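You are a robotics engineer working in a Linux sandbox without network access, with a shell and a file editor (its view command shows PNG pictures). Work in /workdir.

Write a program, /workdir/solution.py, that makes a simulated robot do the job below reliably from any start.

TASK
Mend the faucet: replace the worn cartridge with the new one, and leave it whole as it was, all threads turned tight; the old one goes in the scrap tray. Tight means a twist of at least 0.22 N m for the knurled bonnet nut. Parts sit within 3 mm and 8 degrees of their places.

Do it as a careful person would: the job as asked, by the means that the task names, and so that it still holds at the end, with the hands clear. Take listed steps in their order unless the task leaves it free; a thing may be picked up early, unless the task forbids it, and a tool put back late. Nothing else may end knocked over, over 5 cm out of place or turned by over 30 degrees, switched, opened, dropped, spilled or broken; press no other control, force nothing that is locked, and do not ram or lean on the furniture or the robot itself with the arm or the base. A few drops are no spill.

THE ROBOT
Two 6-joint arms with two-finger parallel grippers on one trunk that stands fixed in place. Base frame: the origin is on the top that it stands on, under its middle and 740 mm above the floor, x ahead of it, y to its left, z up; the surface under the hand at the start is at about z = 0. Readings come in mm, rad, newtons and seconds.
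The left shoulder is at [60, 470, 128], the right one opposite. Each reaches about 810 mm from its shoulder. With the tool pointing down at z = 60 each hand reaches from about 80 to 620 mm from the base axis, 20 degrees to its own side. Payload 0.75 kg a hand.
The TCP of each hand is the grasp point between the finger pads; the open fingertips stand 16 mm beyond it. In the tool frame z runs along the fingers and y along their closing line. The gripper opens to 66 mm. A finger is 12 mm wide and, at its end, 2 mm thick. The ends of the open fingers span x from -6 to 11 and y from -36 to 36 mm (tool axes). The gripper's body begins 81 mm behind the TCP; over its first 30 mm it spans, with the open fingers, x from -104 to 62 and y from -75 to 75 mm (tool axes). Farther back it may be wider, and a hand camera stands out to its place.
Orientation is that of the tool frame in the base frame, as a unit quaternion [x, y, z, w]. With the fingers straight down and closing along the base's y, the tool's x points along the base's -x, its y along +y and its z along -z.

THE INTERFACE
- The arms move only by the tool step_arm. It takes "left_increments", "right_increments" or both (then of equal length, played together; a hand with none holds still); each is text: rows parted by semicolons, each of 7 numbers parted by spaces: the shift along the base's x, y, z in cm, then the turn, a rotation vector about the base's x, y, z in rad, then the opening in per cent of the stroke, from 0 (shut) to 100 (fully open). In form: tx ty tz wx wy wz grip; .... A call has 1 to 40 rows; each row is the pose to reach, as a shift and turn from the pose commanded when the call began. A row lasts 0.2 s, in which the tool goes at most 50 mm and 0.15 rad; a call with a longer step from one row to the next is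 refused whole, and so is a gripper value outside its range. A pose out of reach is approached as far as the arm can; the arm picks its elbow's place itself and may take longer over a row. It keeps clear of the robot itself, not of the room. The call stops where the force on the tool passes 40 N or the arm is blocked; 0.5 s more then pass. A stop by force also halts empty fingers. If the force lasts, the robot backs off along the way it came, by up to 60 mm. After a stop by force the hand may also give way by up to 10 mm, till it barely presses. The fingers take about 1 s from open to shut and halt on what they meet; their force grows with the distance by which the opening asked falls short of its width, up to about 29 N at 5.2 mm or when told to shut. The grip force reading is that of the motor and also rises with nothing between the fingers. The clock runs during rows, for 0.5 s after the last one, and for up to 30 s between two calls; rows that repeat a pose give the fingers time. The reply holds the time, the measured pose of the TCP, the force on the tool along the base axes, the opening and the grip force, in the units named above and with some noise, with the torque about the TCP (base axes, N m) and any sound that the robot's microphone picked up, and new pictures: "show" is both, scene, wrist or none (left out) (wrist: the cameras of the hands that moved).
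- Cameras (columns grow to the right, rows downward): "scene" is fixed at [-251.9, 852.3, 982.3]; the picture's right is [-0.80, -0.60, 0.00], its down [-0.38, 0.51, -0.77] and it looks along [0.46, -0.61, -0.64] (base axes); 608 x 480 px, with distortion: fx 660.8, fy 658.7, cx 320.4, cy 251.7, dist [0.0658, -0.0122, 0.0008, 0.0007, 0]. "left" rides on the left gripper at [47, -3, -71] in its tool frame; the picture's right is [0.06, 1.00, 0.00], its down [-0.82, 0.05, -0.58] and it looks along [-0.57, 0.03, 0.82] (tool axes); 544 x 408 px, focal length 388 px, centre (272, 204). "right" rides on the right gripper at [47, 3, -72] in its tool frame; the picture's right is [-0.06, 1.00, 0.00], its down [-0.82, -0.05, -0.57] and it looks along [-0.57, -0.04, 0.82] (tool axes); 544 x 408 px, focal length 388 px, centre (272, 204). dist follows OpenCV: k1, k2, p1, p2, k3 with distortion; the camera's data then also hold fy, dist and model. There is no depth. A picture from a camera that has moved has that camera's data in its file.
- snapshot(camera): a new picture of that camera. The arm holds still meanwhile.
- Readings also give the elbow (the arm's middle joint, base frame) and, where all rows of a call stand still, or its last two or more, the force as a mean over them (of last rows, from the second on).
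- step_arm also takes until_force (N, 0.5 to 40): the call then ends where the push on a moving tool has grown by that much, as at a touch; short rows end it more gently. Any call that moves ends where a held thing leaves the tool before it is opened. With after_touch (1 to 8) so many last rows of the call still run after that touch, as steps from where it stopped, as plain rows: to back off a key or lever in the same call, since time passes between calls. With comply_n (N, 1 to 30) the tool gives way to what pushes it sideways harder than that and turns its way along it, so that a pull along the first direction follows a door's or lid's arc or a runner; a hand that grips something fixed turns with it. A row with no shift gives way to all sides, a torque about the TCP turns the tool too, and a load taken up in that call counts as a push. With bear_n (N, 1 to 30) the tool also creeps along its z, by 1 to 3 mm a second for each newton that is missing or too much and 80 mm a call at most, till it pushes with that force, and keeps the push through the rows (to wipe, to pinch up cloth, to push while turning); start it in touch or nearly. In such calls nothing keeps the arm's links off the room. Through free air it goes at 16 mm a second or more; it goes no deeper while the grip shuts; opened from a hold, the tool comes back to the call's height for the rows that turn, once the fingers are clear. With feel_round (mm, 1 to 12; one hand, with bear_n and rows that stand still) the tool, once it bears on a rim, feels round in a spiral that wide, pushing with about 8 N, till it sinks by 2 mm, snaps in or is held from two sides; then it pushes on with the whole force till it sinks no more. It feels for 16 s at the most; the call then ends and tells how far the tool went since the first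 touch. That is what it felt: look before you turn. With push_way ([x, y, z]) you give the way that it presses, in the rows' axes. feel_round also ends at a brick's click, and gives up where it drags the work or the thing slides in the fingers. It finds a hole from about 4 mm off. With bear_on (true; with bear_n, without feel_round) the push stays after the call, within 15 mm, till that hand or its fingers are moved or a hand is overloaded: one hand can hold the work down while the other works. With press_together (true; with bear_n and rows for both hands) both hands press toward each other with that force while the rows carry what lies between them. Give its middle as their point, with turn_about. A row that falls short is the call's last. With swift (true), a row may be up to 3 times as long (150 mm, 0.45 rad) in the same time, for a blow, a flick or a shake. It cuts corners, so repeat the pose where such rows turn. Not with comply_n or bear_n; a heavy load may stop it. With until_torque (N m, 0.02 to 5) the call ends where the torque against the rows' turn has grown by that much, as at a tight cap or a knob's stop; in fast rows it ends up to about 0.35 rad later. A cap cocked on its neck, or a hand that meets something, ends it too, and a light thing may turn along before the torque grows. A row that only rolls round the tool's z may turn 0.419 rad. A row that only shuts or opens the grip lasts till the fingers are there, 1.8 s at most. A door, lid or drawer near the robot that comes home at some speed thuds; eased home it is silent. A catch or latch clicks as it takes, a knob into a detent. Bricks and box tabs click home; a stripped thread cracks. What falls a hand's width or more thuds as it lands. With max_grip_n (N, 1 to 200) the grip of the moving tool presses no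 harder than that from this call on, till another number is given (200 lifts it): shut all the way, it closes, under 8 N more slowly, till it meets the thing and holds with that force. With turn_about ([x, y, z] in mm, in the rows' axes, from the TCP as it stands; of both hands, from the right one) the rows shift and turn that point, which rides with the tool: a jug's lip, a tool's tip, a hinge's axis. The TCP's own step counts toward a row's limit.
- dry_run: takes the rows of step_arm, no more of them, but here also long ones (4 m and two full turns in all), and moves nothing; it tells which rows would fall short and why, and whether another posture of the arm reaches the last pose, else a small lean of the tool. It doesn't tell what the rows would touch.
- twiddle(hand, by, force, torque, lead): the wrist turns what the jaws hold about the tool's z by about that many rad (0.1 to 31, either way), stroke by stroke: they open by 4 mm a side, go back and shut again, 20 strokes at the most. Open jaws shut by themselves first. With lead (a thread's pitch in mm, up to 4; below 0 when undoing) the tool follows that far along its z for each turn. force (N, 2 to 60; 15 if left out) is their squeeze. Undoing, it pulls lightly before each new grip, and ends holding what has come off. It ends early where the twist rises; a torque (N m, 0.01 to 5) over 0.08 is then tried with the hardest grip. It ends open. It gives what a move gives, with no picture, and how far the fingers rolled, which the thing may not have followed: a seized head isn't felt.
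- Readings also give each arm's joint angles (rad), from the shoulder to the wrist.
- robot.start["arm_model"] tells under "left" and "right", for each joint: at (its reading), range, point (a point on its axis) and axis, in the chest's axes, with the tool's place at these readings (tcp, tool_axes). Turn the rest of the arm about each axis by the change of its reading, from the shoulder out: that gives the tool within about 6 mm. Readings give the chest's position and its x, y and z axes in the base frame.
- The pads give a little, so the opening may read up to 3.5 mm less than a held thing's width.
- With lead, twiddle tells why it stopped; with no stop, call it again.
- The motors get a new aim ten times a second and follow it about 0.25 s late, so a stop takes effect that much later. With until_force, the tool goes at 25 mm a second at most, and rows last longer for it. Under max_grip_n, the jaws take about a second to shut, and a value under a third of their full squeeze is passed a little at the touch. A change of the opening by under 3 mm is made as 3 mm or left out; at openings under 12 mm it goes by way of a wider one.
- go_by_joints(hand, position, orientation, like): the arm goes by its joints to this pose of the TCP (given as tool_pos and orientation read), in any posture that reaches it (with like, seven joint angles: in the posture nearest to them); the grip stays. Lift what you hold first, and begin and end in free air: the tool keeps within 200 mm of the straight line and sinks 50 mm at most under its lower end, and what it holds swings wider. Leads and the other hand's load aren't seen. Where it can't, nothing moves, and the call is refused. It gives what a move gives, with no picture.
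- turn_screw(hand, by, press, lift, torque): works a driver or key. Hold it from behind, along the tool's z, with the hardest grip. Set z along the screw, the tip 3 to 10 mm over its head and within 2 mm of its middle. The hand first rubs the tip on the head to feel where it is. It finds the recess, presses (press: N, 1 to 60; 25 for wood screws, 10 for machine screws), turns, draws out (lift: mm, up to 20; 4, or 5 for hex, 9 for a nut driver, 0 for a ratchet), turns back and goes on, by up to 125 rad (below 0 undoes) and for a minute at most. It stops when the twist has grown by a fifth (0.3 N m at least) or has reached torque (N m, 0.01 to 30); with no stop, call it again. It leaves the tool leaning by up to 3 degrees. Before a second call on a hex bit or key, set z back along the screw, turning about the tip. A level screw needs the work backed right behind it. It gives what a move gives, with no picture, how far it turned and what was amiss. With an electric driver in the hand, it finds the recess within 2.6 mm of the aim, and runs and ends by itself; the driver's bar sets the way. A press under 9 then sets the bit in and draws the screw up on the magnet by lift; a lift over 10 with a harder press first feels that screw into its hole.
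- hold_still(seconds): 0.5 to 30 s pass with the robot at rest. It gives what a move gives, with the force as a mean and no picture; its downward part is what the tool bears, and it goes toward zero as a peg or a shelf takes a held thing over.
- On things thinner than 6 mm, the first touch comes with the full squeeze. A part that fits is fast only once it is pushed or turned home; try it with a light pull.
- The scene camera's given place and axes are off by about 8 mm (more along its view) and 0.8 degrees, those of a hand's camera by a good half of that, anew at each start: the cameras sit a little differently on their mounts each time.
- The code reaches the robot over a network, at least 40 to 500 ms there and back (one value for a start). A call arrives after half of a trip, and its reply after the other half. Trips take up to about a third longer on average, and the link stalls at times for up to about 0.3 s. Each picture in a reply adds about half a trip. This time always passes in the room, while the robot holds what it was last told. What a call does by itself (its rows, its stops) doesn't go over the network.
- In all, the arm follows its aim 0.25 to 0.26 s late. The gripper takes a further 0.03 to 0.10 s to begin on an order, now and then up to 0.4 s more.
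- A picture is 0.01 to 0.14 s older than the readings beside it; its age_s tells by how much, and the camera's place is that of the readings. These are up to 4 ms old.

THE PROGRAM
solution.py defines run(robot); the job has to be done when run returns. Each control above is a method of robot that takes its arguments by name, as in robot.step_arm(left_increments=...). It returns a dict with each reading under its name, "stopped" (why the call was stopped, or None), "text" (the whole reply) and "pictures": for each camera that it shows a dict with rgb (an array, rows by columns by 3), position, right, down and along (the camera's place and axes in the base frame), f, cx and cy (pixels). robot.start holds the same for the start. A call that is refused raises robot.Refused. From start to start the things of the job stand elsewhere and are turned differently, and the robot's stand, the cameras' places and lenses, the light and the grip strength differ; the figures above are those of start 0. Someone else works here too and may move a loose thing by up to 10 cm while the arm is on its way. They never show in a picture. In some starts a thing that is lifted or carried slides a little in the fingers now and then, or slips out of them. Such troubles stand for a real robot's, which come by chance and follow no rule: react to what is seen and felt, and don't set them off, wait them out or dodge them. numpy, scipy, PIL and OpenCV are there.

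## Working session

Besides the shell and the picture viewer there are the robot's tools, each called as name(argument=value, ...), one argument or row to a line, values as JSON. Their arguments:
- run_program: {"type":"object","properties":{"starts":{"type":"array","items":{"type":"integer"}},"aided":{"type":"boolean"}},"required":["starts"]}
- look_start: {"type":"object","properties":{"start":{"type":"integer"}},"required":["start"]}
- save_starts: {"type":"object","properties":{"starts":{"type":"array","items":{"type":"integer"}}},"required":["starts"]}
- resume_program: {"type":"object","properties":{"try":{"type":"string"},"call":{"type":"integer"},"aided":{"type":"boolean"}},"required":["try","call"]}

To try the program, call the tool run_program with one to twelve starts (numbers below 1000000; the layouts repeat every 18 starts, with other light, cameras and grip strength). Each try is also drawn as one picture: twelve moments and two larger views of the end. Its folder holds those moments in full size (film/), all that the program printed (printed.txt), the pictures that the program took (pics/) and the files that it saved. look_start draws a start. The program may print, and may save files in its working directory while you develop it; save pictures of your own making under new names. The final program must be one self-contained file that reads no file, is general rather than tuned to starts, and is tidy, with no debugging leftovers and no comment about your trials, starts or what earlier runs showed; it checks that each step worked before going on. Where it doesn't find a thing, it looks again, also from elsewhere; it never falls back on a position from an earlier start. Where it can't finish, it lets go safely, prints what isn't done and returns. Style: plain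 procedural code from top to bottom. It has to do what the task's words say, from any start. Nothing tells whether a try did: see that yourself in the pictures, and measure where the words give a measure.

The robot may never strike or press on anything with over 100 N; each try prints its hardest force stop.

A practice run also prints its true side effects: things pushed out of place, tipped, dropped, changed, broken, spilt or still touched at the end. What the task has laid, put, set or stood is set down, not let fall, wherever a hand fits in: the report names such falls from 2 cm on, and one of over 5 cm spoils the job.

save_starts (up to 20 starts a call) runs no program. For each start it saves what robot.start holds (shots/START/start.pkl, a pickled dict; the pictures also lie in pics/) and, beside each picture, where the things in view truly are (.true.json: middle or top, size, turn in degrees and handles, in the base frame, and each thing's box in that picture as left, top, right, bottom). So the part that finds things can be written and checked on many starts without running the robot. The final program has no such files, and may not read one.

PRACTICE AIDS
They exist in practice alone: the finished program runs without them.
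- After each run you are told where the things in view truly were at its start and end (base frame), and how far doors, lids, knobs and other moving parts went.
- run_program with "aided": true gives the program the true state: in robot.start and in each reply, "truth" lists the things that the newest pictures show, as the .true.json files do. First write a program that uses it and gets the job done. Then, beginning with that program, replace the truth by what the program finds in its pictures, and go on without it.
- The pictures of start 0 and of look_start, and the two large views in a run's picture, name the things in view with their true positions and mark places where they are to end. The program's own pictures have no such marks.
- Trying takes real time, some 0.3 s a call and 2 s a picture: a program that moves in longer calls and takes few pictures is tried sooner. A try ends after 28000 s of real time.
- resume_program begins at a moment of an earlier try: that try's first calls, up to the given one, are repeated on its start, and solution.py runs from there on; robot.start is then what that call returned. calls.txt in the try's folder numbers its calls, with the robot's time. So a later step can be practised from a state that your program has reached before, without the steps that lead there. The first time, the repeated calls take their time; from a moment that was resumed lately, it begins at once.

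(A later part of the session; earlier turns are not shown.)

run_program(
  starts=[9000,9001,9002,9003,9004,9005,9006,9007,9008,9009,9010,9011],
)

```text
start 9000: the program ran to its end; ended at 1052 s after 657 calls; force stops 0; side effects: none; picture: runs/084_start9000/film.png
truly, at the start (base frame, mm): faucet middle [343.0, 8.0, 59.0], turned -115.0 degrees; new cartridge middle [334.0, 314.0, 37.0], turned 119.0 degrees; chrome dome cap middle [375.0, -7.0, 121.0], turned -115.0 degrees; chrome lever handle middle [341.0, 9.0, 150.0], turned -115.0 degrees; scrap tray top [330.0, -279.0, 4.0], turned -69.0 degrees; scrap tray middle [330.0, -279.0, 15.0], turned -69.0 degrees; white parts tray middle [327.0, 364.0, 8.0], turned -83.0 degrees; faucet leaflet middle [614.0, 259.0, 133.0], turned -91.0 degrees
truly, at the end (base frame, mm): faucet middle [345.0, 2.0, 59.0], turned -119.0 degrees; new cartridge middle [375.0, -14.0, 118.0], turned -118.0 degrees; chrome dome cap middle [376.0, -15.0, 121.0], turned -123.0 degrees; chrome lever handle middle [342.0, 3.0, 150.0], turned -118.0 degrees; worn cartridge middle [329.0, -277.0, 37.0], turned -137.0 degrees; scrap tray top [330.0, -279.0, 4.0], turned -69.0 degrees; white parts tray middle [327.0, 364.0, 8.0], turned -83.0 degrees; scrap tray middle [330.0, -279.0, 15.0], turned -69.0 degrees; orange crew t-shirt middle [557.0, -368.0, 44.0], its own corners (two of the hem, then the upper outer ends) [[463.0, -375.0, 3.0], [567.0, -349.0, 2.0], [476.0, -496.0, 12.0], [488.0, -308.0, 1.0]], the middle of its top edge [667.0, -399.0, 5.0], 12% lying open; faucet leaflet middle [614.0, 259.0, 133.0], turned -91.0 degrees
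Setback: the bonnet nut slipped out of the right hand.

start 9001: the program ran to its end; ended at 904 s after 555 calls; force stops 0; side effects: none; picture: runs/084_start9001/film.png
truly, at the start (base frame, mm): faucet middle [290.0, 57.0, 59.0], turned -106.0 degrees; new cartridge middle [355.0, 275.0, 37.0], turned -6.0 degrees; chrome dome cap middle [324.0, 47.0, 121.0], turned -106.0 degrees; chrome lever handle middle [287.0, 57.0, 150.0], turned -106.0 degrees; scrap tray top [328.0, -228.0, 4.0], turned -73.0 degrees; scrap tray middle [328.0, -228.0, 15.0], turned -73.0 degrees; white parts tray middle [359.0, 308.0, 8.0], turned -92.0 degrees; faucet leaflet middle [587.0, 289.0, 133.0], turned -88.0 degrees
truly, at the end (base frame, mm): faucet middle [289.0, 55.0, 59.0], turned -106.0 degrees; chrome dome cap middle [323.0, 45.0, 121.0], turned -106.0 degrees; chrome lever handle middle [287.0, 56.0, 150.0], turned -106.0 degrees; worn cartridge middle [326.0, -225.0, 37.0], turned -124.0 degrees; scrap tray top [328.0, -228.0, 4.0], turned -73.0 degrees; white parts tray middle [359.0, 308.0, 8.0], turned -92.0 degrees; scrap tray middle [328.0, -228.0, 15.0], turned -73.0 degrees; orange crew t-shirt middle [557.0, -418.0, 44.0], its own corners (two of the hem, then the upper outer ends) [[463.0, -425.0, 3.0], [567.0, -399.0, 2.0], [476.0, -546.0, 12.0], [488.0, -358.0, 1.0]], the middle of its top edge [667.0, -449.0, 5.0], 12% lying open; faucet leaflet middle [587.0, 289.0, 133.0], turned -88.0 degrees

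start 9002: the program ran to its end; ended at 916 s after 559 calls; force stops 0; side effects: none; picture: runs/084_start9002/film.png
truly, at the start (base frame, mm): faucet middle [281.0, -31.0, 59.0], turned -150.0 degrees; new cartridge middle [325.0, 333.0, 37.0], turned -20.0 degrees; chrome dome cap middle [299.0, -61.0, 121.0], turned -150.0 degrees; chrome lever handle middle [280.0, -28.0, 150.0], turned -150.0 degrees; scrap tray top [303.0, -269.0, 4.0], turned -82.0 degrees; scrap tray middle [303.0, -269.0, 15.0], turned -82.0 degrees; white parts tray middle [339.0, 285.0, 8.0], turned -89.0 degrees; orange crew t-shirt middle [507.0, -418.0, 44.0], its own corners (two of the hem, then the upper outer ends) [[413.0, -425.0, 3.0], [517.0, -399.0, 2.0], [426.0, -546.0, 12.0], [438.0, -358.0, 1.0]], the middle of its top edge [617.0, -449.0, 5.0], 12% lying open; faucet leaflet middle [561.0, 293.0, 133.0], turned -91.0 degrees
truly, at the end (base frame, mm): faucet middle [281.0, -34.0, 59.0], turned -151.0 degrees; new cartridge middle [297.0, -64.0, 118.0], turned -153.0 degrees; chrome dome cap middle [298.0, -65.0, 121.0], turned -151.0 degrees; chrome lever handle middle [280.0, -31.0, 150.0], turned -152.0 degrees; worn cartridge middle [302.0, -265.0, 37.0], turned -171.0 degrees; scrap tray top [303.0, -268.0, 4.0], turned -82.0 degrees; orange crew t-shirt middle [507.0, -418.0, 44.0], its own corners (two of the hem, then the upper outer ends) [[413.0, -425.0, 3.0], [517.0, -399.0, 2.0], [426.0, -546.0, 12.0], [438.0, -358.0, 1.0]], the middle of its top edge [617.0, -449.0, 5.0], 12% lying open; scrap tray middle [303.0, -268.0, 15.0], turned -82.0 degrees; white parts tray middle [339.0, 285.0, 8.0], turned -89.0 degrees; faucet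 leaflet middle [561.0, 293.0, 133.0], turned -91.0 degrees

start 9003: the program ran to its end; ended at 805 s after 543 calls; force stops 0; side effects: none; picture: runs/084_start9003/film.png
truly, at the start (base frame, mm): faucet middle [354.0, 109.0, 59.0], turned -134.0 degrees; new cartridge middle [329.0, 391.0, 37.0], turned 127.0 degrees; chrome dome cap middle [380.0, 84.0, 121.0], turned -134.0 degrees; chrome lever handle middle [352.0, 110.0, 150.0], turned -134.0 degrees; scrap tray top [330.0, -226.0, 4.0], turned -60.0 degrees; white parts tray middle [291.0, 393.0, 8.0], turned -106.0 degrees; faucet leaflet middle [599.0, 319.0, 133.0], turned -90.0 degrees; orange crew t-shirt middle [557.0, -367.0, 44.0], its own corners (two of the hem, then the upper outer ends) [[463.0, -375.0, 3.0], [567.0, -349.0, 2.0], [476.0, -496.0, 12.0], [488.0, -308.0, 1.0]], the middle of its top edge [667.0, -399.0, 5.0], 12% lying open; scrap tray middle [330.0, -226.0, 15.0], turned -60.0 degrees
truly, at the end (base frame, mm): faucet middle [352.0, 104.0, 59.0], turned -137.0 degrees; chrome dome cap middle [376.0, 78.0, 121.0], turned -139.0 degrees; chrome lever handle middle [350.0, 106.0, 150.0], turned -137.0 degrees; worn cartridge middle [329.0, -225.0, 37.0], turned -109.0 degrees; scrap tray top [330.0, -226.0, 4.0], turned -60.0 degrees; white parts tray middle [291.0, 393.0, 8.0], turned -106.0 degrees; scrap tray middle [330.0, -226.0, 15.0], turned -60.0 degrees; orange crew t-shirt middle [557.0, -367.0, 44.0], its own corners (two of the hem, then the upper outer ends) [[463.0, -375.0, 3.0], [567.0, -349.0, 2.0], [476.0, -496.0, 12.0], [488.0, -308.0, 1.0]], the middle of its top edge [667.0, -399.0, 5.0], 12% lying open; faucet leaflet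 middle [599.0, 319.0, 133.0], turned -90.0 degrees

start 9004: the program ran to its end; ended at 1392 s after 681 calls; force stops 0; side effects: none; picture: runs/084_start9004/film.png
truly, at the start (base frame, mm): faucet middle [277.0, 62.0, 59.0], turned -56.0 degrees; new cartridge middle [330.0, 356.0, 37.0], turned -140.0 degrees; chrome dome cap middle [306.0, 81.0, 121.0], turned -56.0 degrees; chrome lever handle middle [274.0, 60.0, 150.0], turned -56.0 degrees; scrap tray top [332.0, -322.0, 4.0], turned -101.0 degrees; white parts tray middle [311.0, 322.0, 8.0], turned -114.0 degrees; faucet leaflet middle [593.0, 187.0, 133.0], turned -98.0 degrees; scrap tray middle [332.0, -322.0, 15.0], turned -101.0 degrees
truly, at the end (base frame, mm): faucet middle [277.0, 60.0, 59.0], turned -57.0 degrees; chrome dome cap middle [306.0, 79.0, 121.0], turned -59.0 degrees; chrome lever handle middle [274.0, 59.0, 150.0], turned -58.0 degrees; worn cartridge middle [333.0, -319.0, 37.0], turned -98.0 degrees; scrap tray top [332.0, -322.0, 4.0], turned -101.0 degrees; white parts tray middle [311.0, 322.0, 8.0], turned -114.0 degrees; scrap tray middle [332.0, -322.0, 15.0], turned -101.0 degrees; orange crew t-shirt middle [557.0, -418.0, 44.0], its own corners (two of the hem, then the upper outer ends) [[463.0, -425.0, 3.0], [567.0, -399.0, 2.0], [476.0, -546.0, 12.0], [488.0, -358.0, 1.0]], the middle of its top edge [667.0, -449.0, 5.0], 12% lying open
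Setback: the lever slipped out of the left hand.

start 9005: the program ran to its end; ended at 871 s after 572 calls; force stops 0; side effects: none; picture: runs/084_start9005/film.png
truly, at the start (base frame, mm): faucet middle [310.0, 14.0, 59.0], turned -24.0 degrees; new cartridge middle [312.0, 249.0, 37.0], turned -87.0 degrees; chrome dome cap middle [324.0, 46.0, 121.0], turned -24.0 degrees; chrome lever handle middle [309.0, 11.0, 150.0], turned -24.0 degrees; scrap tray top [297.0, -291.0, 4.0], turned -109.0 degrees; white parts tray middle [350.0, 239.0, 8.0], turned -114.0 degrees; faucet leaflet middle [565.0, 139.0, 133.0], turned -93.0 degrees; scrap tray middle [297.0, -291.0, 15.0], turned -109.0 degrees
truly, at the end (base frame, mm): faucet middle [309.0, 11.0, 59.0], turned -29.0 degrees; chrome dome cap middle [326.0, 42.0, 121.0], turned -34.0 degrees; chrome lever handle middle [308.0, 9.0, 150.0], turned -29.0 degrees; worn cartridge middle [299.0, -288.0, 37.0], turned -51.0 degrees; scrap tray top [297.0, -291.0, 4.0], turned -109.0 degrees; scrap tray middle [297.0, -291.0, 15.0], turned -109.0 degrees; orange crew t-shirt middle [507.0, -468.0, 44.0], its own corners (two of the hem, then the upper outer ends) [[413.0, -475.0, 3.0], [517.0, -449.0, 2.0], [426.0, -596.0, 12.0], [438.0, -408.0, 1.0]], the middle of its top edge [617.0, -499.0, 5.0], 12% lying open; white parts tray middle [345.0, 242.0, 8.0], turned -114.0 degrees

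start 9006: the program ran to its end; ended at 1107 s after 629 calls; force stops 0; side effects: none; picture: runs/084_start9006/film.png
truly, at the start (base frame, mm): faucet middle [306.0, -35.0, 59.0], turned -63.0 degrees; new cartridge middle [396.0, 307.0, 37.0], turned -152.0 degrees; chrome dome cap middle [338.0, -18.0, 121.0], turned -63.0 degrees; chrome lever handle middle [304.0, -36.0, 150.0], turned -63.0 degrees; scrap tray top [332.0, -326.0, 4.0], turned -87.0 degrees; scrap tray middle [332.0, -326.0, 15.0], turned -87.0 degrees; white parts tray middle [365.0, 337.0, 8.0], turned -101.0 degrees; orange crew t-shirt middle [557.0, -418.0, 44.0], its own corners (two of the hem, then the upper outer ends) [[463.0, -425.0, 3.0], [567.0, -399.0, 2.0], [476.0, -546.0, 12.0], [488.0, -358.0, 1.0]], the middle of its top edge [667.0, -449.0, 5.0], 12% lying open; faucet leaflet middle [625.0, 266.0, 133.0], turned -90.0 degrees
truly, at the end (base frame, mm): faucet middle [306.0, -36.0, 59.0], turned -63.0 degrees; new cartridge middle [337.0, -21.0, 118.0], turned -63.0 degrees; chrome dome cap middle [338.0, -20.0, 121.0], turned -55.0 degrees; chrome lever handle middle [304.0, -36.0, 150.0], turned -64.0 degrees; worn cartridge middle [332.0, -325.0, 37.0], turned -94.0 degrees; scrap tray top [333.0, -326.0, 4.0], turned -87.0 degrees; scrap tray middle [333.0, -326.0, 15.0], turned -87.0 degrees; white parts tray middle [365.0, 337.0, 8.0], turned -101.0 degrees; orange crew t-shirt middle [557.0, -418.0, 44.0], its own corners (two of the hem, then the upper outer ends) [[463.0, -425.0, 3.0], [567.0, -399.0, 2.0], [476.0, -546.0, 12.0], [488.0, -358.0, 1.0]], the middle of its top edge [667.0, -449.0, 5.0], 12% lying open

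start 9007: the program ran to its end; ended at 943 s after 616 calls; force stops 0; side effects: none; picture: runs/084_start9007/film.png
truly, at the start (base frame, mm): faucet middle [297.0, -54.0, 59.0], turned -124.0 degrees; new cartridge middle [331.0, 322.0, 37.0], turned 60.0 degrees; chrome dome cap middle [326.0, -74.0, 121.0], turned -124.0 degrees; chrome lever handle middle [295.0, -53.0, 150.0], turned -124.0 degrees; scrap tray top [335.0, -310.0, 4.0], turned -105.0 degrees; scrap tray middle [335.0, -310.0, 15.0], turned -105.0 degrees; faucet leaflet middle [578.0, 193.0, 133.0], turned -104.0 degrees; white parts tray middle [291.0, 344.0, 8.0], turned -80.0 degrees; orange crew t-shirt middle [557.0, -418.0, 44.0], its own corners (two of the hem, then the upper outer ends) [[463.0, -425.0, 3.0], [567.0, -399.0, 2.0], [476.0, -546.0, 12.0], [488.0, -358.0, 1.0]], the middle of its top edge [667.0, -449.0, 5.0], 12% lying open
truly, at the end (base frame, mm): faucet middle [297.0, -57.0, 59.0], turned -125.0 degrees; new cartridge middle [325.0, -77.0, 118.0], turned -123.0 degrees; chrome dome cap middle [326.0, -77.0, 121.0], turned -128.0 degrees; chrome lever handle middle [295.0, -55.0, 150.0], turned -125.0 degrees; worn cartridge middle [335.0, -308.0, 37.0], turned -147.0 degrees; scrap tray top [335.0, -310.0, 4.0], turned -105.0 degrees; white parts tray middle [291.0, 344.0, 8.0], turned -80.0 degrees; scrap tray middle [335.0, -310.0, 15.0], turned -105.0 degrees; orange crew t-shirt middle [557.0, -418.0, 44.0], its own corners (two of the hem, then the upper outer ends) [[463.0, -425.0, 3.0], [567.0, -399.0, 2.0], [476.0, -546.0, 12.0], [488.0, -358.0, 1.0]], the middle of its top edge [667.0, -449.0, 5.0], 12% lying open
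Setback: the left hand's views of the faucet do not agree.
Setback: the left hand's views of the faucet do not agree.

start 9008: the program ran to its end; ended at 820 s after 567 calls; force stops 1, the hardest at 47 N; side effects: none; picture: runs/084_start9008/film.png
truly, at the start (base frame, mm): faucet middle [255.0, 151.0, 59.0], turned -90.0 degrees; new cartridge middle [394.0, 403.0, 37.0], turned -178.0 degrees; chrome dome cap middle [290.0, 151.0, 121.0], turned -90.0 degrees; chrome lever handle middle [252.0, 151.0, 150.0], turned -90.0 degrees; scrap tray top [302.0, -237.0, 4.0], turned -85.0 degrees; white parts tray middle [365.0, 369.0, 8.0], turned -110.0 degrees; faucet leaflet middle [594.0, 232.0, 133.0], turned -92.0 degrees; scrap tray middle [302.0, -237.0, 15.0], turned -85.0 degrees; orange crew t-shirt middle [557.0, -367.0, 44.0], its own corners (two of the hem, then the upper outer ends) [[463.0, -375.0, 3.0], [567.0, -349.0, 2.0], [476.0, -496.0, 12.0], [488.0, -308.0, 1.0]], the middle of its top edge [667.0, -399.0, 5.0], 12% lying open
truly, at the end (base frame, mm): faucet middle [255.0, 148.0, 59.0], turned -91.0 degrees; chrome dome cap middle [291.0, 148.0, 121.0], turned -94.0 degrees; chrome lever handle middle [253.0, 148.0, 150.0], turned -91.0 degrees; worn cartridge middle [304.0, -234.0, 37.0], turned -70.0 degrees; scrap tray top [302.0, -237.0, 4.0], turned -85.0 degrees; white parts tray middle [365.0, 369.0, 8.0], turned -110.0 degrees; scrap tray middle [302.0, -237.0, 15.0], turned -85.0 degrees; orange crew t-shirt middle [557.0, -367.0, 44.0], its own corners (two of the hem, then the upper outer ends) [[463.0, -375.0, 3.0], [567.0, -349.0, 2.0], [476.0, -496.0, 12.0], [488.0, -308.0, 1.0]], the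 middle of its top edge [667.0, -399.0, 5.0], 12% lying open; faucet leaflet middle [594.0, 232.0, 133.0], turned -92.0 degrees

start 9009: the program ran to its end; ended at 993 s after 622 calls; force stops 0; side effects: none; picture: runs/084_start9009/film.png
truly, at the start (base frame, mm): faucet middle [243.0, 62.0, 59.0], turned -71.0 degrees; new cartridge middle [278.0, 331.0, 37.0], turned 58.0 degrees; chrome dome cap middle [276.0, 73.0, 121.0], turned -71.0 degrees; chrome lever handle middle [240.0, 61.0, 150.0], turned -71.0 degrees; scrap tray top [233.0, -248.0, 4.0], turned -90.0 degrees; faucet leaflet middle [517.0, 246.0, 133.0], turned -92.0 degrees; white parts tray middle [301.0, 351.0, 8.0], turned -110.0 degrees; orange crew t-shirt middle [507.0, -367.0, 44.0], its own corners (two of the hem, then the upper outer ends) [[413.0, -375.0, 3.0], [517.0, -349.0, 2.0], [426.0, -496.0, 12.0], [438.0, -308.0, 1.0]], the middle of its top edge [617.0, -399.0, 5.0], 12% lying open; scrap tray middle [233.0, -248.0, 15.0], turned -90.0 degrees
truly, at the end (base frame, mm): faucet middle [244.0, 61.0, 59.0], turned -71.0 degrees; chrome dome cap middle [277.0, 73.0, 121.0], turned -72.0 degrees; chrome lever handle middle [241.0, 60.0, 150.0], turned -71.0 degrees; worn cartridge middle [234.0, -244.0, 37.0], turned -86.0 degrees; scrap tray top [233.0, -247.0, 4.0], turned -90.0 degrees; white parts tray middle [301.0, 351.0, 8.0], turned -110.0 degrees; orange crew t-shirt middle [507.0, -367.0, 44.0], its own corners (two of the hem, then the upper outer ends) [[413.0, -375.0, 3.0], [517.0, -349.0, 2.0], [426.0, -496.0, 12.0], [438.0, -308.0, 1.0]], the middle of its top edge [617.0, -399.0, 5.0], 12% lying open; scrap tray middle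 [233.0, -247.0, 15.0], turned -90.0 degrees; faucet leaflet middle [517.0, 246.0, 133.0], turned -92.0 degrees

start 9010: the program ran to its end; ended at 982 s after 589 calls; force stops 0; side effects: none; picture: runs/084_start9010/film.png
truly, at the start (base frame, mm): faucet middle [191.0, 55.0, 59.0], turned -155.0 degrees; new cartridge middle [246.0, 332.0, 37.0], turned 6.0 degrees; chrome dome cap middle [206.0, 23.0, 121.0], turned -155.0 degrees; chrome lever handle middle [190.0, 57.0, 150.0], turned -155.0 degrees; scrap tray top [308.0, -260.0, 4.0], turned -84.0 degrees; white parts tray middle [252.0, 358.0, 8.0], turned -75.0 degrees; scrap tray middle [308.0, -260.0, 15.0], turned -84.0 degrees; faucet leaflet middle [535.0, 339.0, 133.0], turned -90.0 degrees
truly, at the end (base frame, mm): faucet middle [191.0, 55.0, 59.0], turned -155.0 degrees; chrome dome cap middle [206.0, 23.0, 121.0], turned -158.0 degrees; chrome lever handle middle [190.0, 57.0, 150.0], turned -156.0 degrees; worn cartridge middle [309.0, -257.0, 37.0], turned 173.0 degrees; scrap tray top [308.0, -260.0, 4.0], turned -84.0 degrees; white parts tray middle [252.0, 358.0, 8.0], turned -75.0 degrees; scrap tray middle [308.0, -260.0, 15.0], turned -84.0 degrees; orange crew t-shirt middle [507.0, -367.0, 44.0], its own corners (two of the hem, then the upper outer ends) [[413.0, -375.0, 3.0], [517.0, -349.0, 2.0], [426.0, -496.0, 12.0], [438.0, -308.0, 1.0]], the middle of its top edge [617.0, -399.0, 5.0], 12% lying open; faucet leaflet middle [535.0, 339.0, 133.0], turned -90.0 degrees

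start 9011: the program ran to its end; ended at 1299 s after 748 calls; force stops 0; side effects: none; picture: runs/084_start9011/film.png
truly, at the start (base frame, mm): faucet middle [250.0, 95.0, 59.0], turned -85.0 degrees; new cartridge middle [253.0, 263.0, 37.0], turned 162.0 degrees; chrome dome cap middle [285.0, 98.0, 121.0], turned -85.0 degrees; chrome lever handle middle [247.0, 95.0, 150.0], turned -85.0 degrees; scrap tray top [219.0, -240.0, 4.0], turned -110.0 degrees; faucet leaflet middle [482.0, 181.0, 133.0], turned -92.0 degrees; white parts tray middle [257.0, 298.0, 8.0], turned -80.0 degrees; orange crew t-shirt middle [457.0, -417.0, 44.0], its own corners (two of the hem, then the upper outer ends) [[363.0, -425.0, 3.0], [467.0, -399.0, 2.0], [376.0, -546.0, 12.0], [388.0, -358.0, 1.0]], the middle of its top edge [567.0, -449.0, 5.0], 12% lying open; scrap tray middle [219.0, -240.0, 15.0], turned -110.0 degrees
truly, at the end (base frame, mm): faucet middle [250.0, 92.0, 59.0], turned -87.0 degrees; chrome dome cap middle [286.0, 94.0, 121.0], turned -147.0 degrees; chrome lever handle middle [248.0, 92.0, 150.0], turned -87.0 degrees; worn cartridge middle [219.0, -236.0, 37.0], turned -97.0 degrees; scrap tray top [219.0, -240.0, 4.0], turned -110.0 degrees; orange crew t-shirt middle [457.0, -417.0, 44.0], its own corners (two of the hem, then the upper outer ends) [[363.0, -425.0, 3.0], [467.0, -399.0, 2.0], [376.0, -546.0, 12.0], [388.0, -358.0, 1.0]], the middle of its top edge [567.0, -449.0, 5.0], 12% lying open; white parts tray middle [257.0, 298.0, 8.0], turned -80.0 degrees; scrap tray middle [219.0, -240.0, 15.0], turned -110.0 degrees; faucet leaflet middle [482.0, 181.0, 133.0], turned -92.0 degrees
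Setback: the dome cap has been moved.
Setback: the dome cap has swung round in the fingers.
```

```bash
cd /workdir; cmp solution.py dev/clean_v4.py && cmp solution.py runs/084_start9000/solution.py && echo same; cat dev/endcheck.py; python3 dev/endcheck.py 084; grep -v 'step_arm$' runs/084_start9008/calls.txt | head; for s in 9007 9008 9011; do echo $s; cat runs/084_start$s/printed.txt; ls runs/084_start$s/pics | grep png | tr '\n' ' '; echo; done
```

```text
same
import glob, sys, cv2, numpy as np, json, os
tiles=[]
for run in sorted(glob.glob(f'/workdir/runs/{sys.argv[1]}_*')):
    pics=sorted(glob.glob(run+'/pics/*_left.png')+glob.glob(run+'/pics/*_right.png'),key=lambda p:int(os.path.basename(p).split('_')[0]))
    def red(p):
        im=cv2.imread(p).astype(float); b,g,r=im[...,0],im[...,1],im[...,2]
        return ((np.minimum(r-2*g+b,r-b)/(r+25))>0.42).sum()
    def zc(p): return json.load(open(p[:-3]+'json'))['position']
    trays=[p for p in pics if p.endswith('right.png') and red(p)>12000 and zc(p)[2]>290 and zc(p)[1]<-200]
    row=[]
    for p in (trays[-1], pics[-4]):
        im=cv2.imread(p)[::-1,::-1]
        im=np.ascontiguousarray(cv2.resize(im[60:,70:-70],None,fx=0.52,fy=0.52,interpolation=cv2.INTER_AREA))
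        cv2.putText(im,run[-4:]+' '+os.path.basename(p)[:-4],(3,12),cv2.FONT_HERSHEY_SIMPLEX,0.4,(0,255,255),1,cv2.LINE_AA)
        row.append(im)
    tiles.append(np.hstack(row))
while len(tiles)%3: tiles.append(np.zeros_like(tiles[0]))
cv2.imwrite('/workdir/pics/v.png',np.vstack([np.hstack(tiles[i:i+3]) for i in range(0,len(tiles),3)]))
9007
Setback: the left hand's views of the faucet do not agree.
Setback: the left hand's views of the faucet do not agree.
000_left.png 000_right.png 000_scene.png 005_left.png 009_left.png 012_left.png 014_left.png 017_left.png 019_left.png 022_left.png 025_left.png 027_left.png 035_left.png 039_left.png 042_left.png 044_left.png 047_left.png 049_left.png 052_left.png 055_left.png 057_left.png 065_left.png 069_left.png 071_left.png 074_left.png 077_left.png 079_left.png 082_left.png 084_left.png 086_left.png 089_left.png 092_left.png 094_left.png 098_right.png 100_right.png 102_right.png 105_right.png 107_right.png 109_right.png 112_right.png 114_right.png 117_right.png 119_right.png 121_right.png 126_right.png 130_right.png 148_right.png 168_right.png 172_right.png 200_right.png 214_right.png 220_right.png 263_right.png 281_right.png 284_right.png 289_right.png 317_right.png 333_right.png 337_left.png 340_left.png 344_left.png 348_left.png 354_left.png 363_left.png 423_left.png 435_right.png 439_right.png 444_right.png 454_right.png 530_right.png 534_right.png 539_right.png 549_right.png 612_right.png 616_right.png 620_right.png 630_right.png 
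9008
000_left.png 000_right.png 000_scene.png 005_left.png 009_left.png 011_left.png 014_left.png 016_left.png 019_left.png 021_left.png 024_left.png 027_left.png 030_left.png 032_left.png 035_left.png 039_right.png 041_right.png 044_right.png 047_right.png 049_right.png 052_right.png 055_right.png 057_right.png 060_right.png 065_left.png 069_left.png 099_left.png 120_left.png 125_left.png 155_left.png 173_left.png 180_left.png 232_left.png 252_right.png 255_right.png 259_right.png 310_right.png 329_right.png 332_left.png 334_left.png 337_left.png 341_left.png 346_left.png 351_left.png 359_left.png 370_left.png 413_left.png 420_left.png 424_left.png 428_left.png 438_left.png 505_left.png 510_left.png 515_left.png 528_left.png 569_left.png 573_left.png 577_left.png 590_left.png 
9011
Setback: the dome cap has been moved.
Setback: the dome cap has swung round in the fingers.
000_left.png 000_right.png 000_scene.png 005_left.png 009_left.png 011_left.png 014_left.png 016_left.png 019_left.png 022_left.png 025_left.png 028_left.png 031_left.png 033_left.png 036_left.png 040_right.png 042_right.png 045_right.png 048_right.png 051_right.png 053_right.png 056_right.png 059_right.png 061_right.png 064_right.png 069_left.png 075_left.png 097_left.png 117_left.png 122_left.png 146_left.png 167_left.png 174_left.png 220_left.png 240_right.png 244_right.png 248_right.png 303_right.png 316_right.png 320_left.png 323_left.png 327_left.png 331_left.png 337_left.png 341_left.png 351_left.png 387_left.png 395_left.png 400_left.png 405_left.png 419_left.png 502_left.png 506_left.png 512_left.png 518_left.png 522_left.png 524_left.png 528_left.png 530_left.png 532_left.png 538_left.png 546_left.png 608_left.png 653_left.png 655_left.png 659_left.png 677_left.png 681_left.png 685_left.png 690_left.png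 694_left.png 699_left.png 704_left.png 714_left.png 757_left.png 761_left.png 766_left.png 776_left.png 
```

View /workdir/pics/v.png

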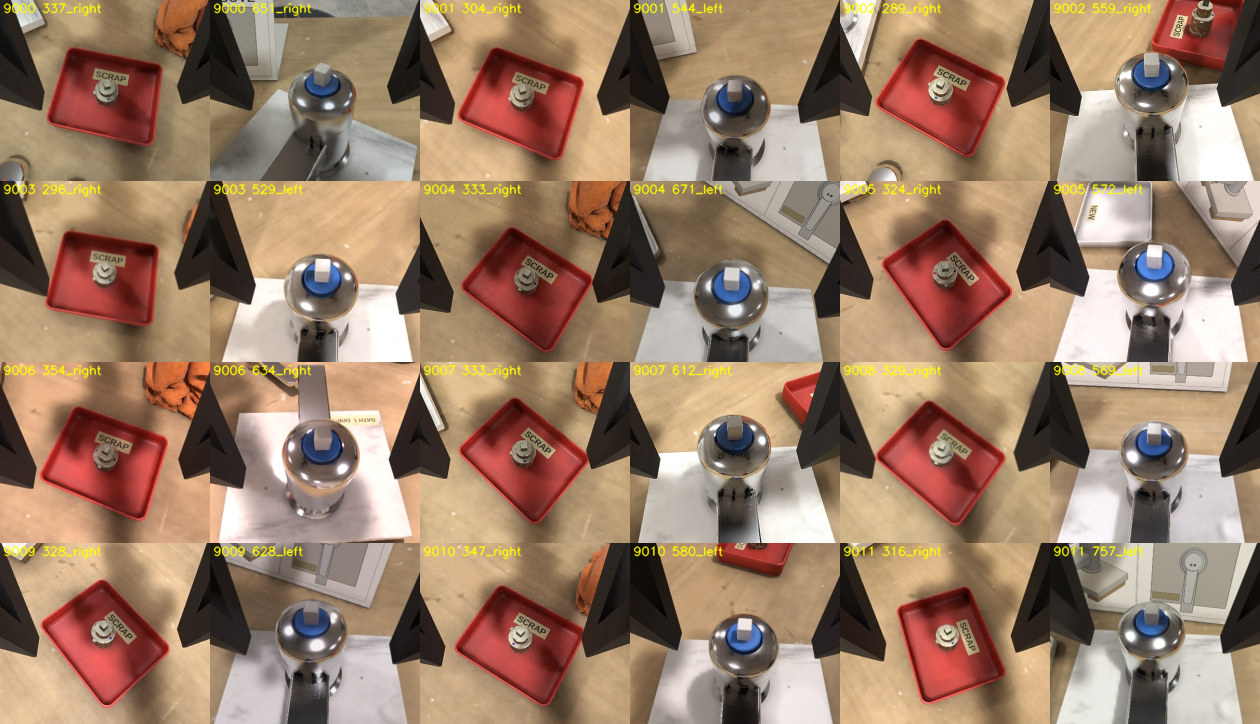

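View /workdir/runs/084_start9008/film.png

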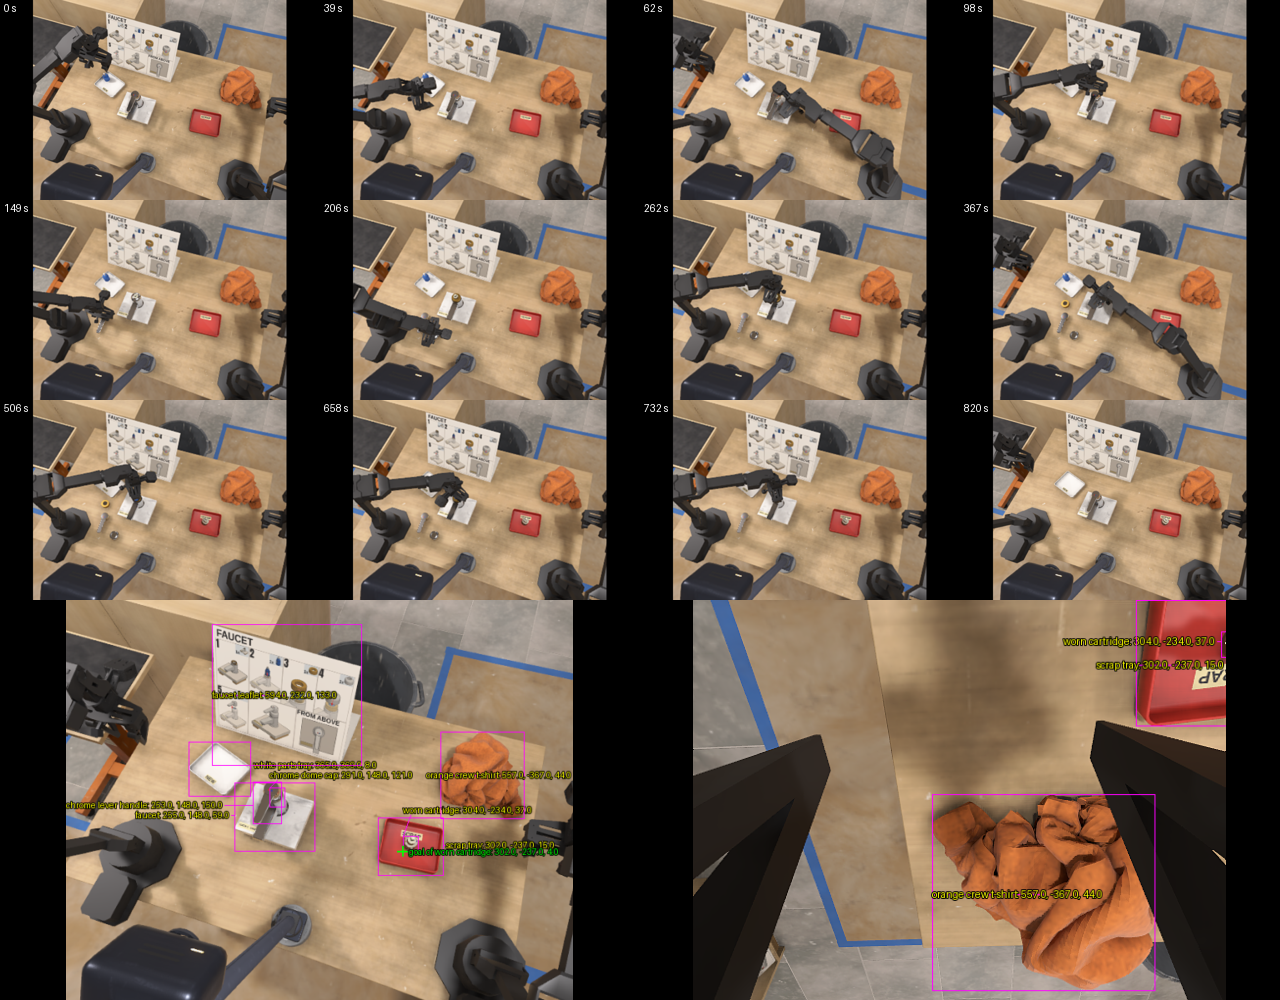

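View /workdir/runs/084_start9011/film.png

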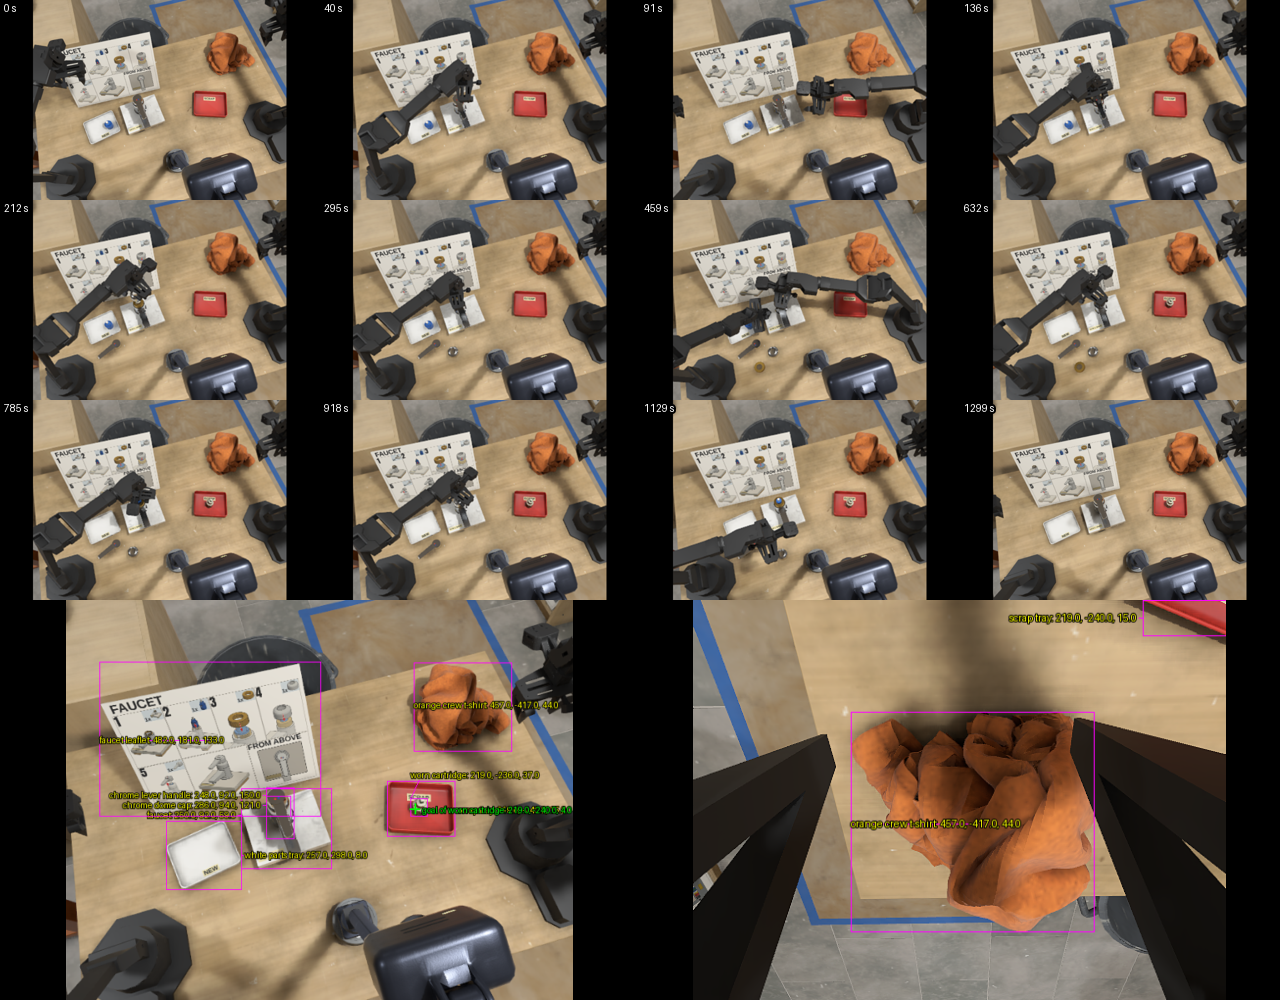

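```bash
cd /workdir; cmp solution.py runs/084_start9011/solution.py && echo "solution.py is the file that ran"; grep -n '#' solution.py | grep -iv -- '# ---' | cut -c1-150; grep -c 'print(' solution.py; grep -n '^import\|^from' solution.py
```

```text
solution.py is the file that ran
25:FINGERTIP = 16.0        # the fingertips lie this far beyond the TCP
26:WRIST = 200.0           # the wrist lies this far behind it
27:REACH = 586.0           # how far the wrist may be from the shoulder with the elbow still bent
28:POLE = 25.0             # the radius of the pole that stands at the origin
29:PAD, TIPS = np.array([(2, 0, 8), (2, 0, FINGERTIP)])        # the middle of the pads and of the tips, in the tool
31:# The arm's errors: six joint offsets and the wrist's sag (degrees), a height offset (mm),
32:# then the shift (mm) and turn (degrees) of the camera on its mount.
408:ANY, WARMER, COOLER, DARKER = range(4)      # how the inside of an outline differs from the outside
507:# An outline is an array with a row for each sample: a point, a second point a little farther
508:# along the edge (so that the inside lies to the left as the camera sees it) and the contrast.
677:# A shape gives, for an eye in the part's frame, the outline and the dots (point, radius, colour).
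682:NECK, STEM = (11.3, 36.0, 51.55), (6.2, 51.5, 66.0)        # radius, bottom and top on a cartridge
761:# What is known of each loose part. rings: the circles on it that it is found by (radius, height).
762:# yaws: the turns that it is tried in. tint: how much warmer than the bench it looks, at least and at most.
763:# width, hold: the jaws' opening on it and the height at which they hold it. tips: their opening to press on it.
764:# seat, entered, mouth, clear: the height of its underside in its seat (for the nut, where its thread
765:# begins), well entered, at the seat's mouth, and passing over the faucet.
776:THREAD_PITCH, THREAD = 1.5, 1080.0        # the nut is tight this far down its thread
777:STEM_PLAY = 2.0                           # the lever may be turned this far against the stem
1167:# A solid is a closed profile (radius, height) turned about the part's axis; the lever's has its arm added.
1851:WORK_DEPTH = 385.0      # how far ahead the bench is kept free for the work
2092:STROKE = 290.0          # how far the wrist turns the nut with one grip
2093:TIGHTENING = 0.38       # N m beyond what the wrist reads while the nut runs free
7
12:from contextlib import suppress
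13:from functools import cache
14:from itertools import product
16:import cv2
17:import numpy as np
18:from scipy.ndimage import gaussian_filter1d
19:from scipy.optimize import least_squares
20:from scipy.spatial.transform import Rotation
```

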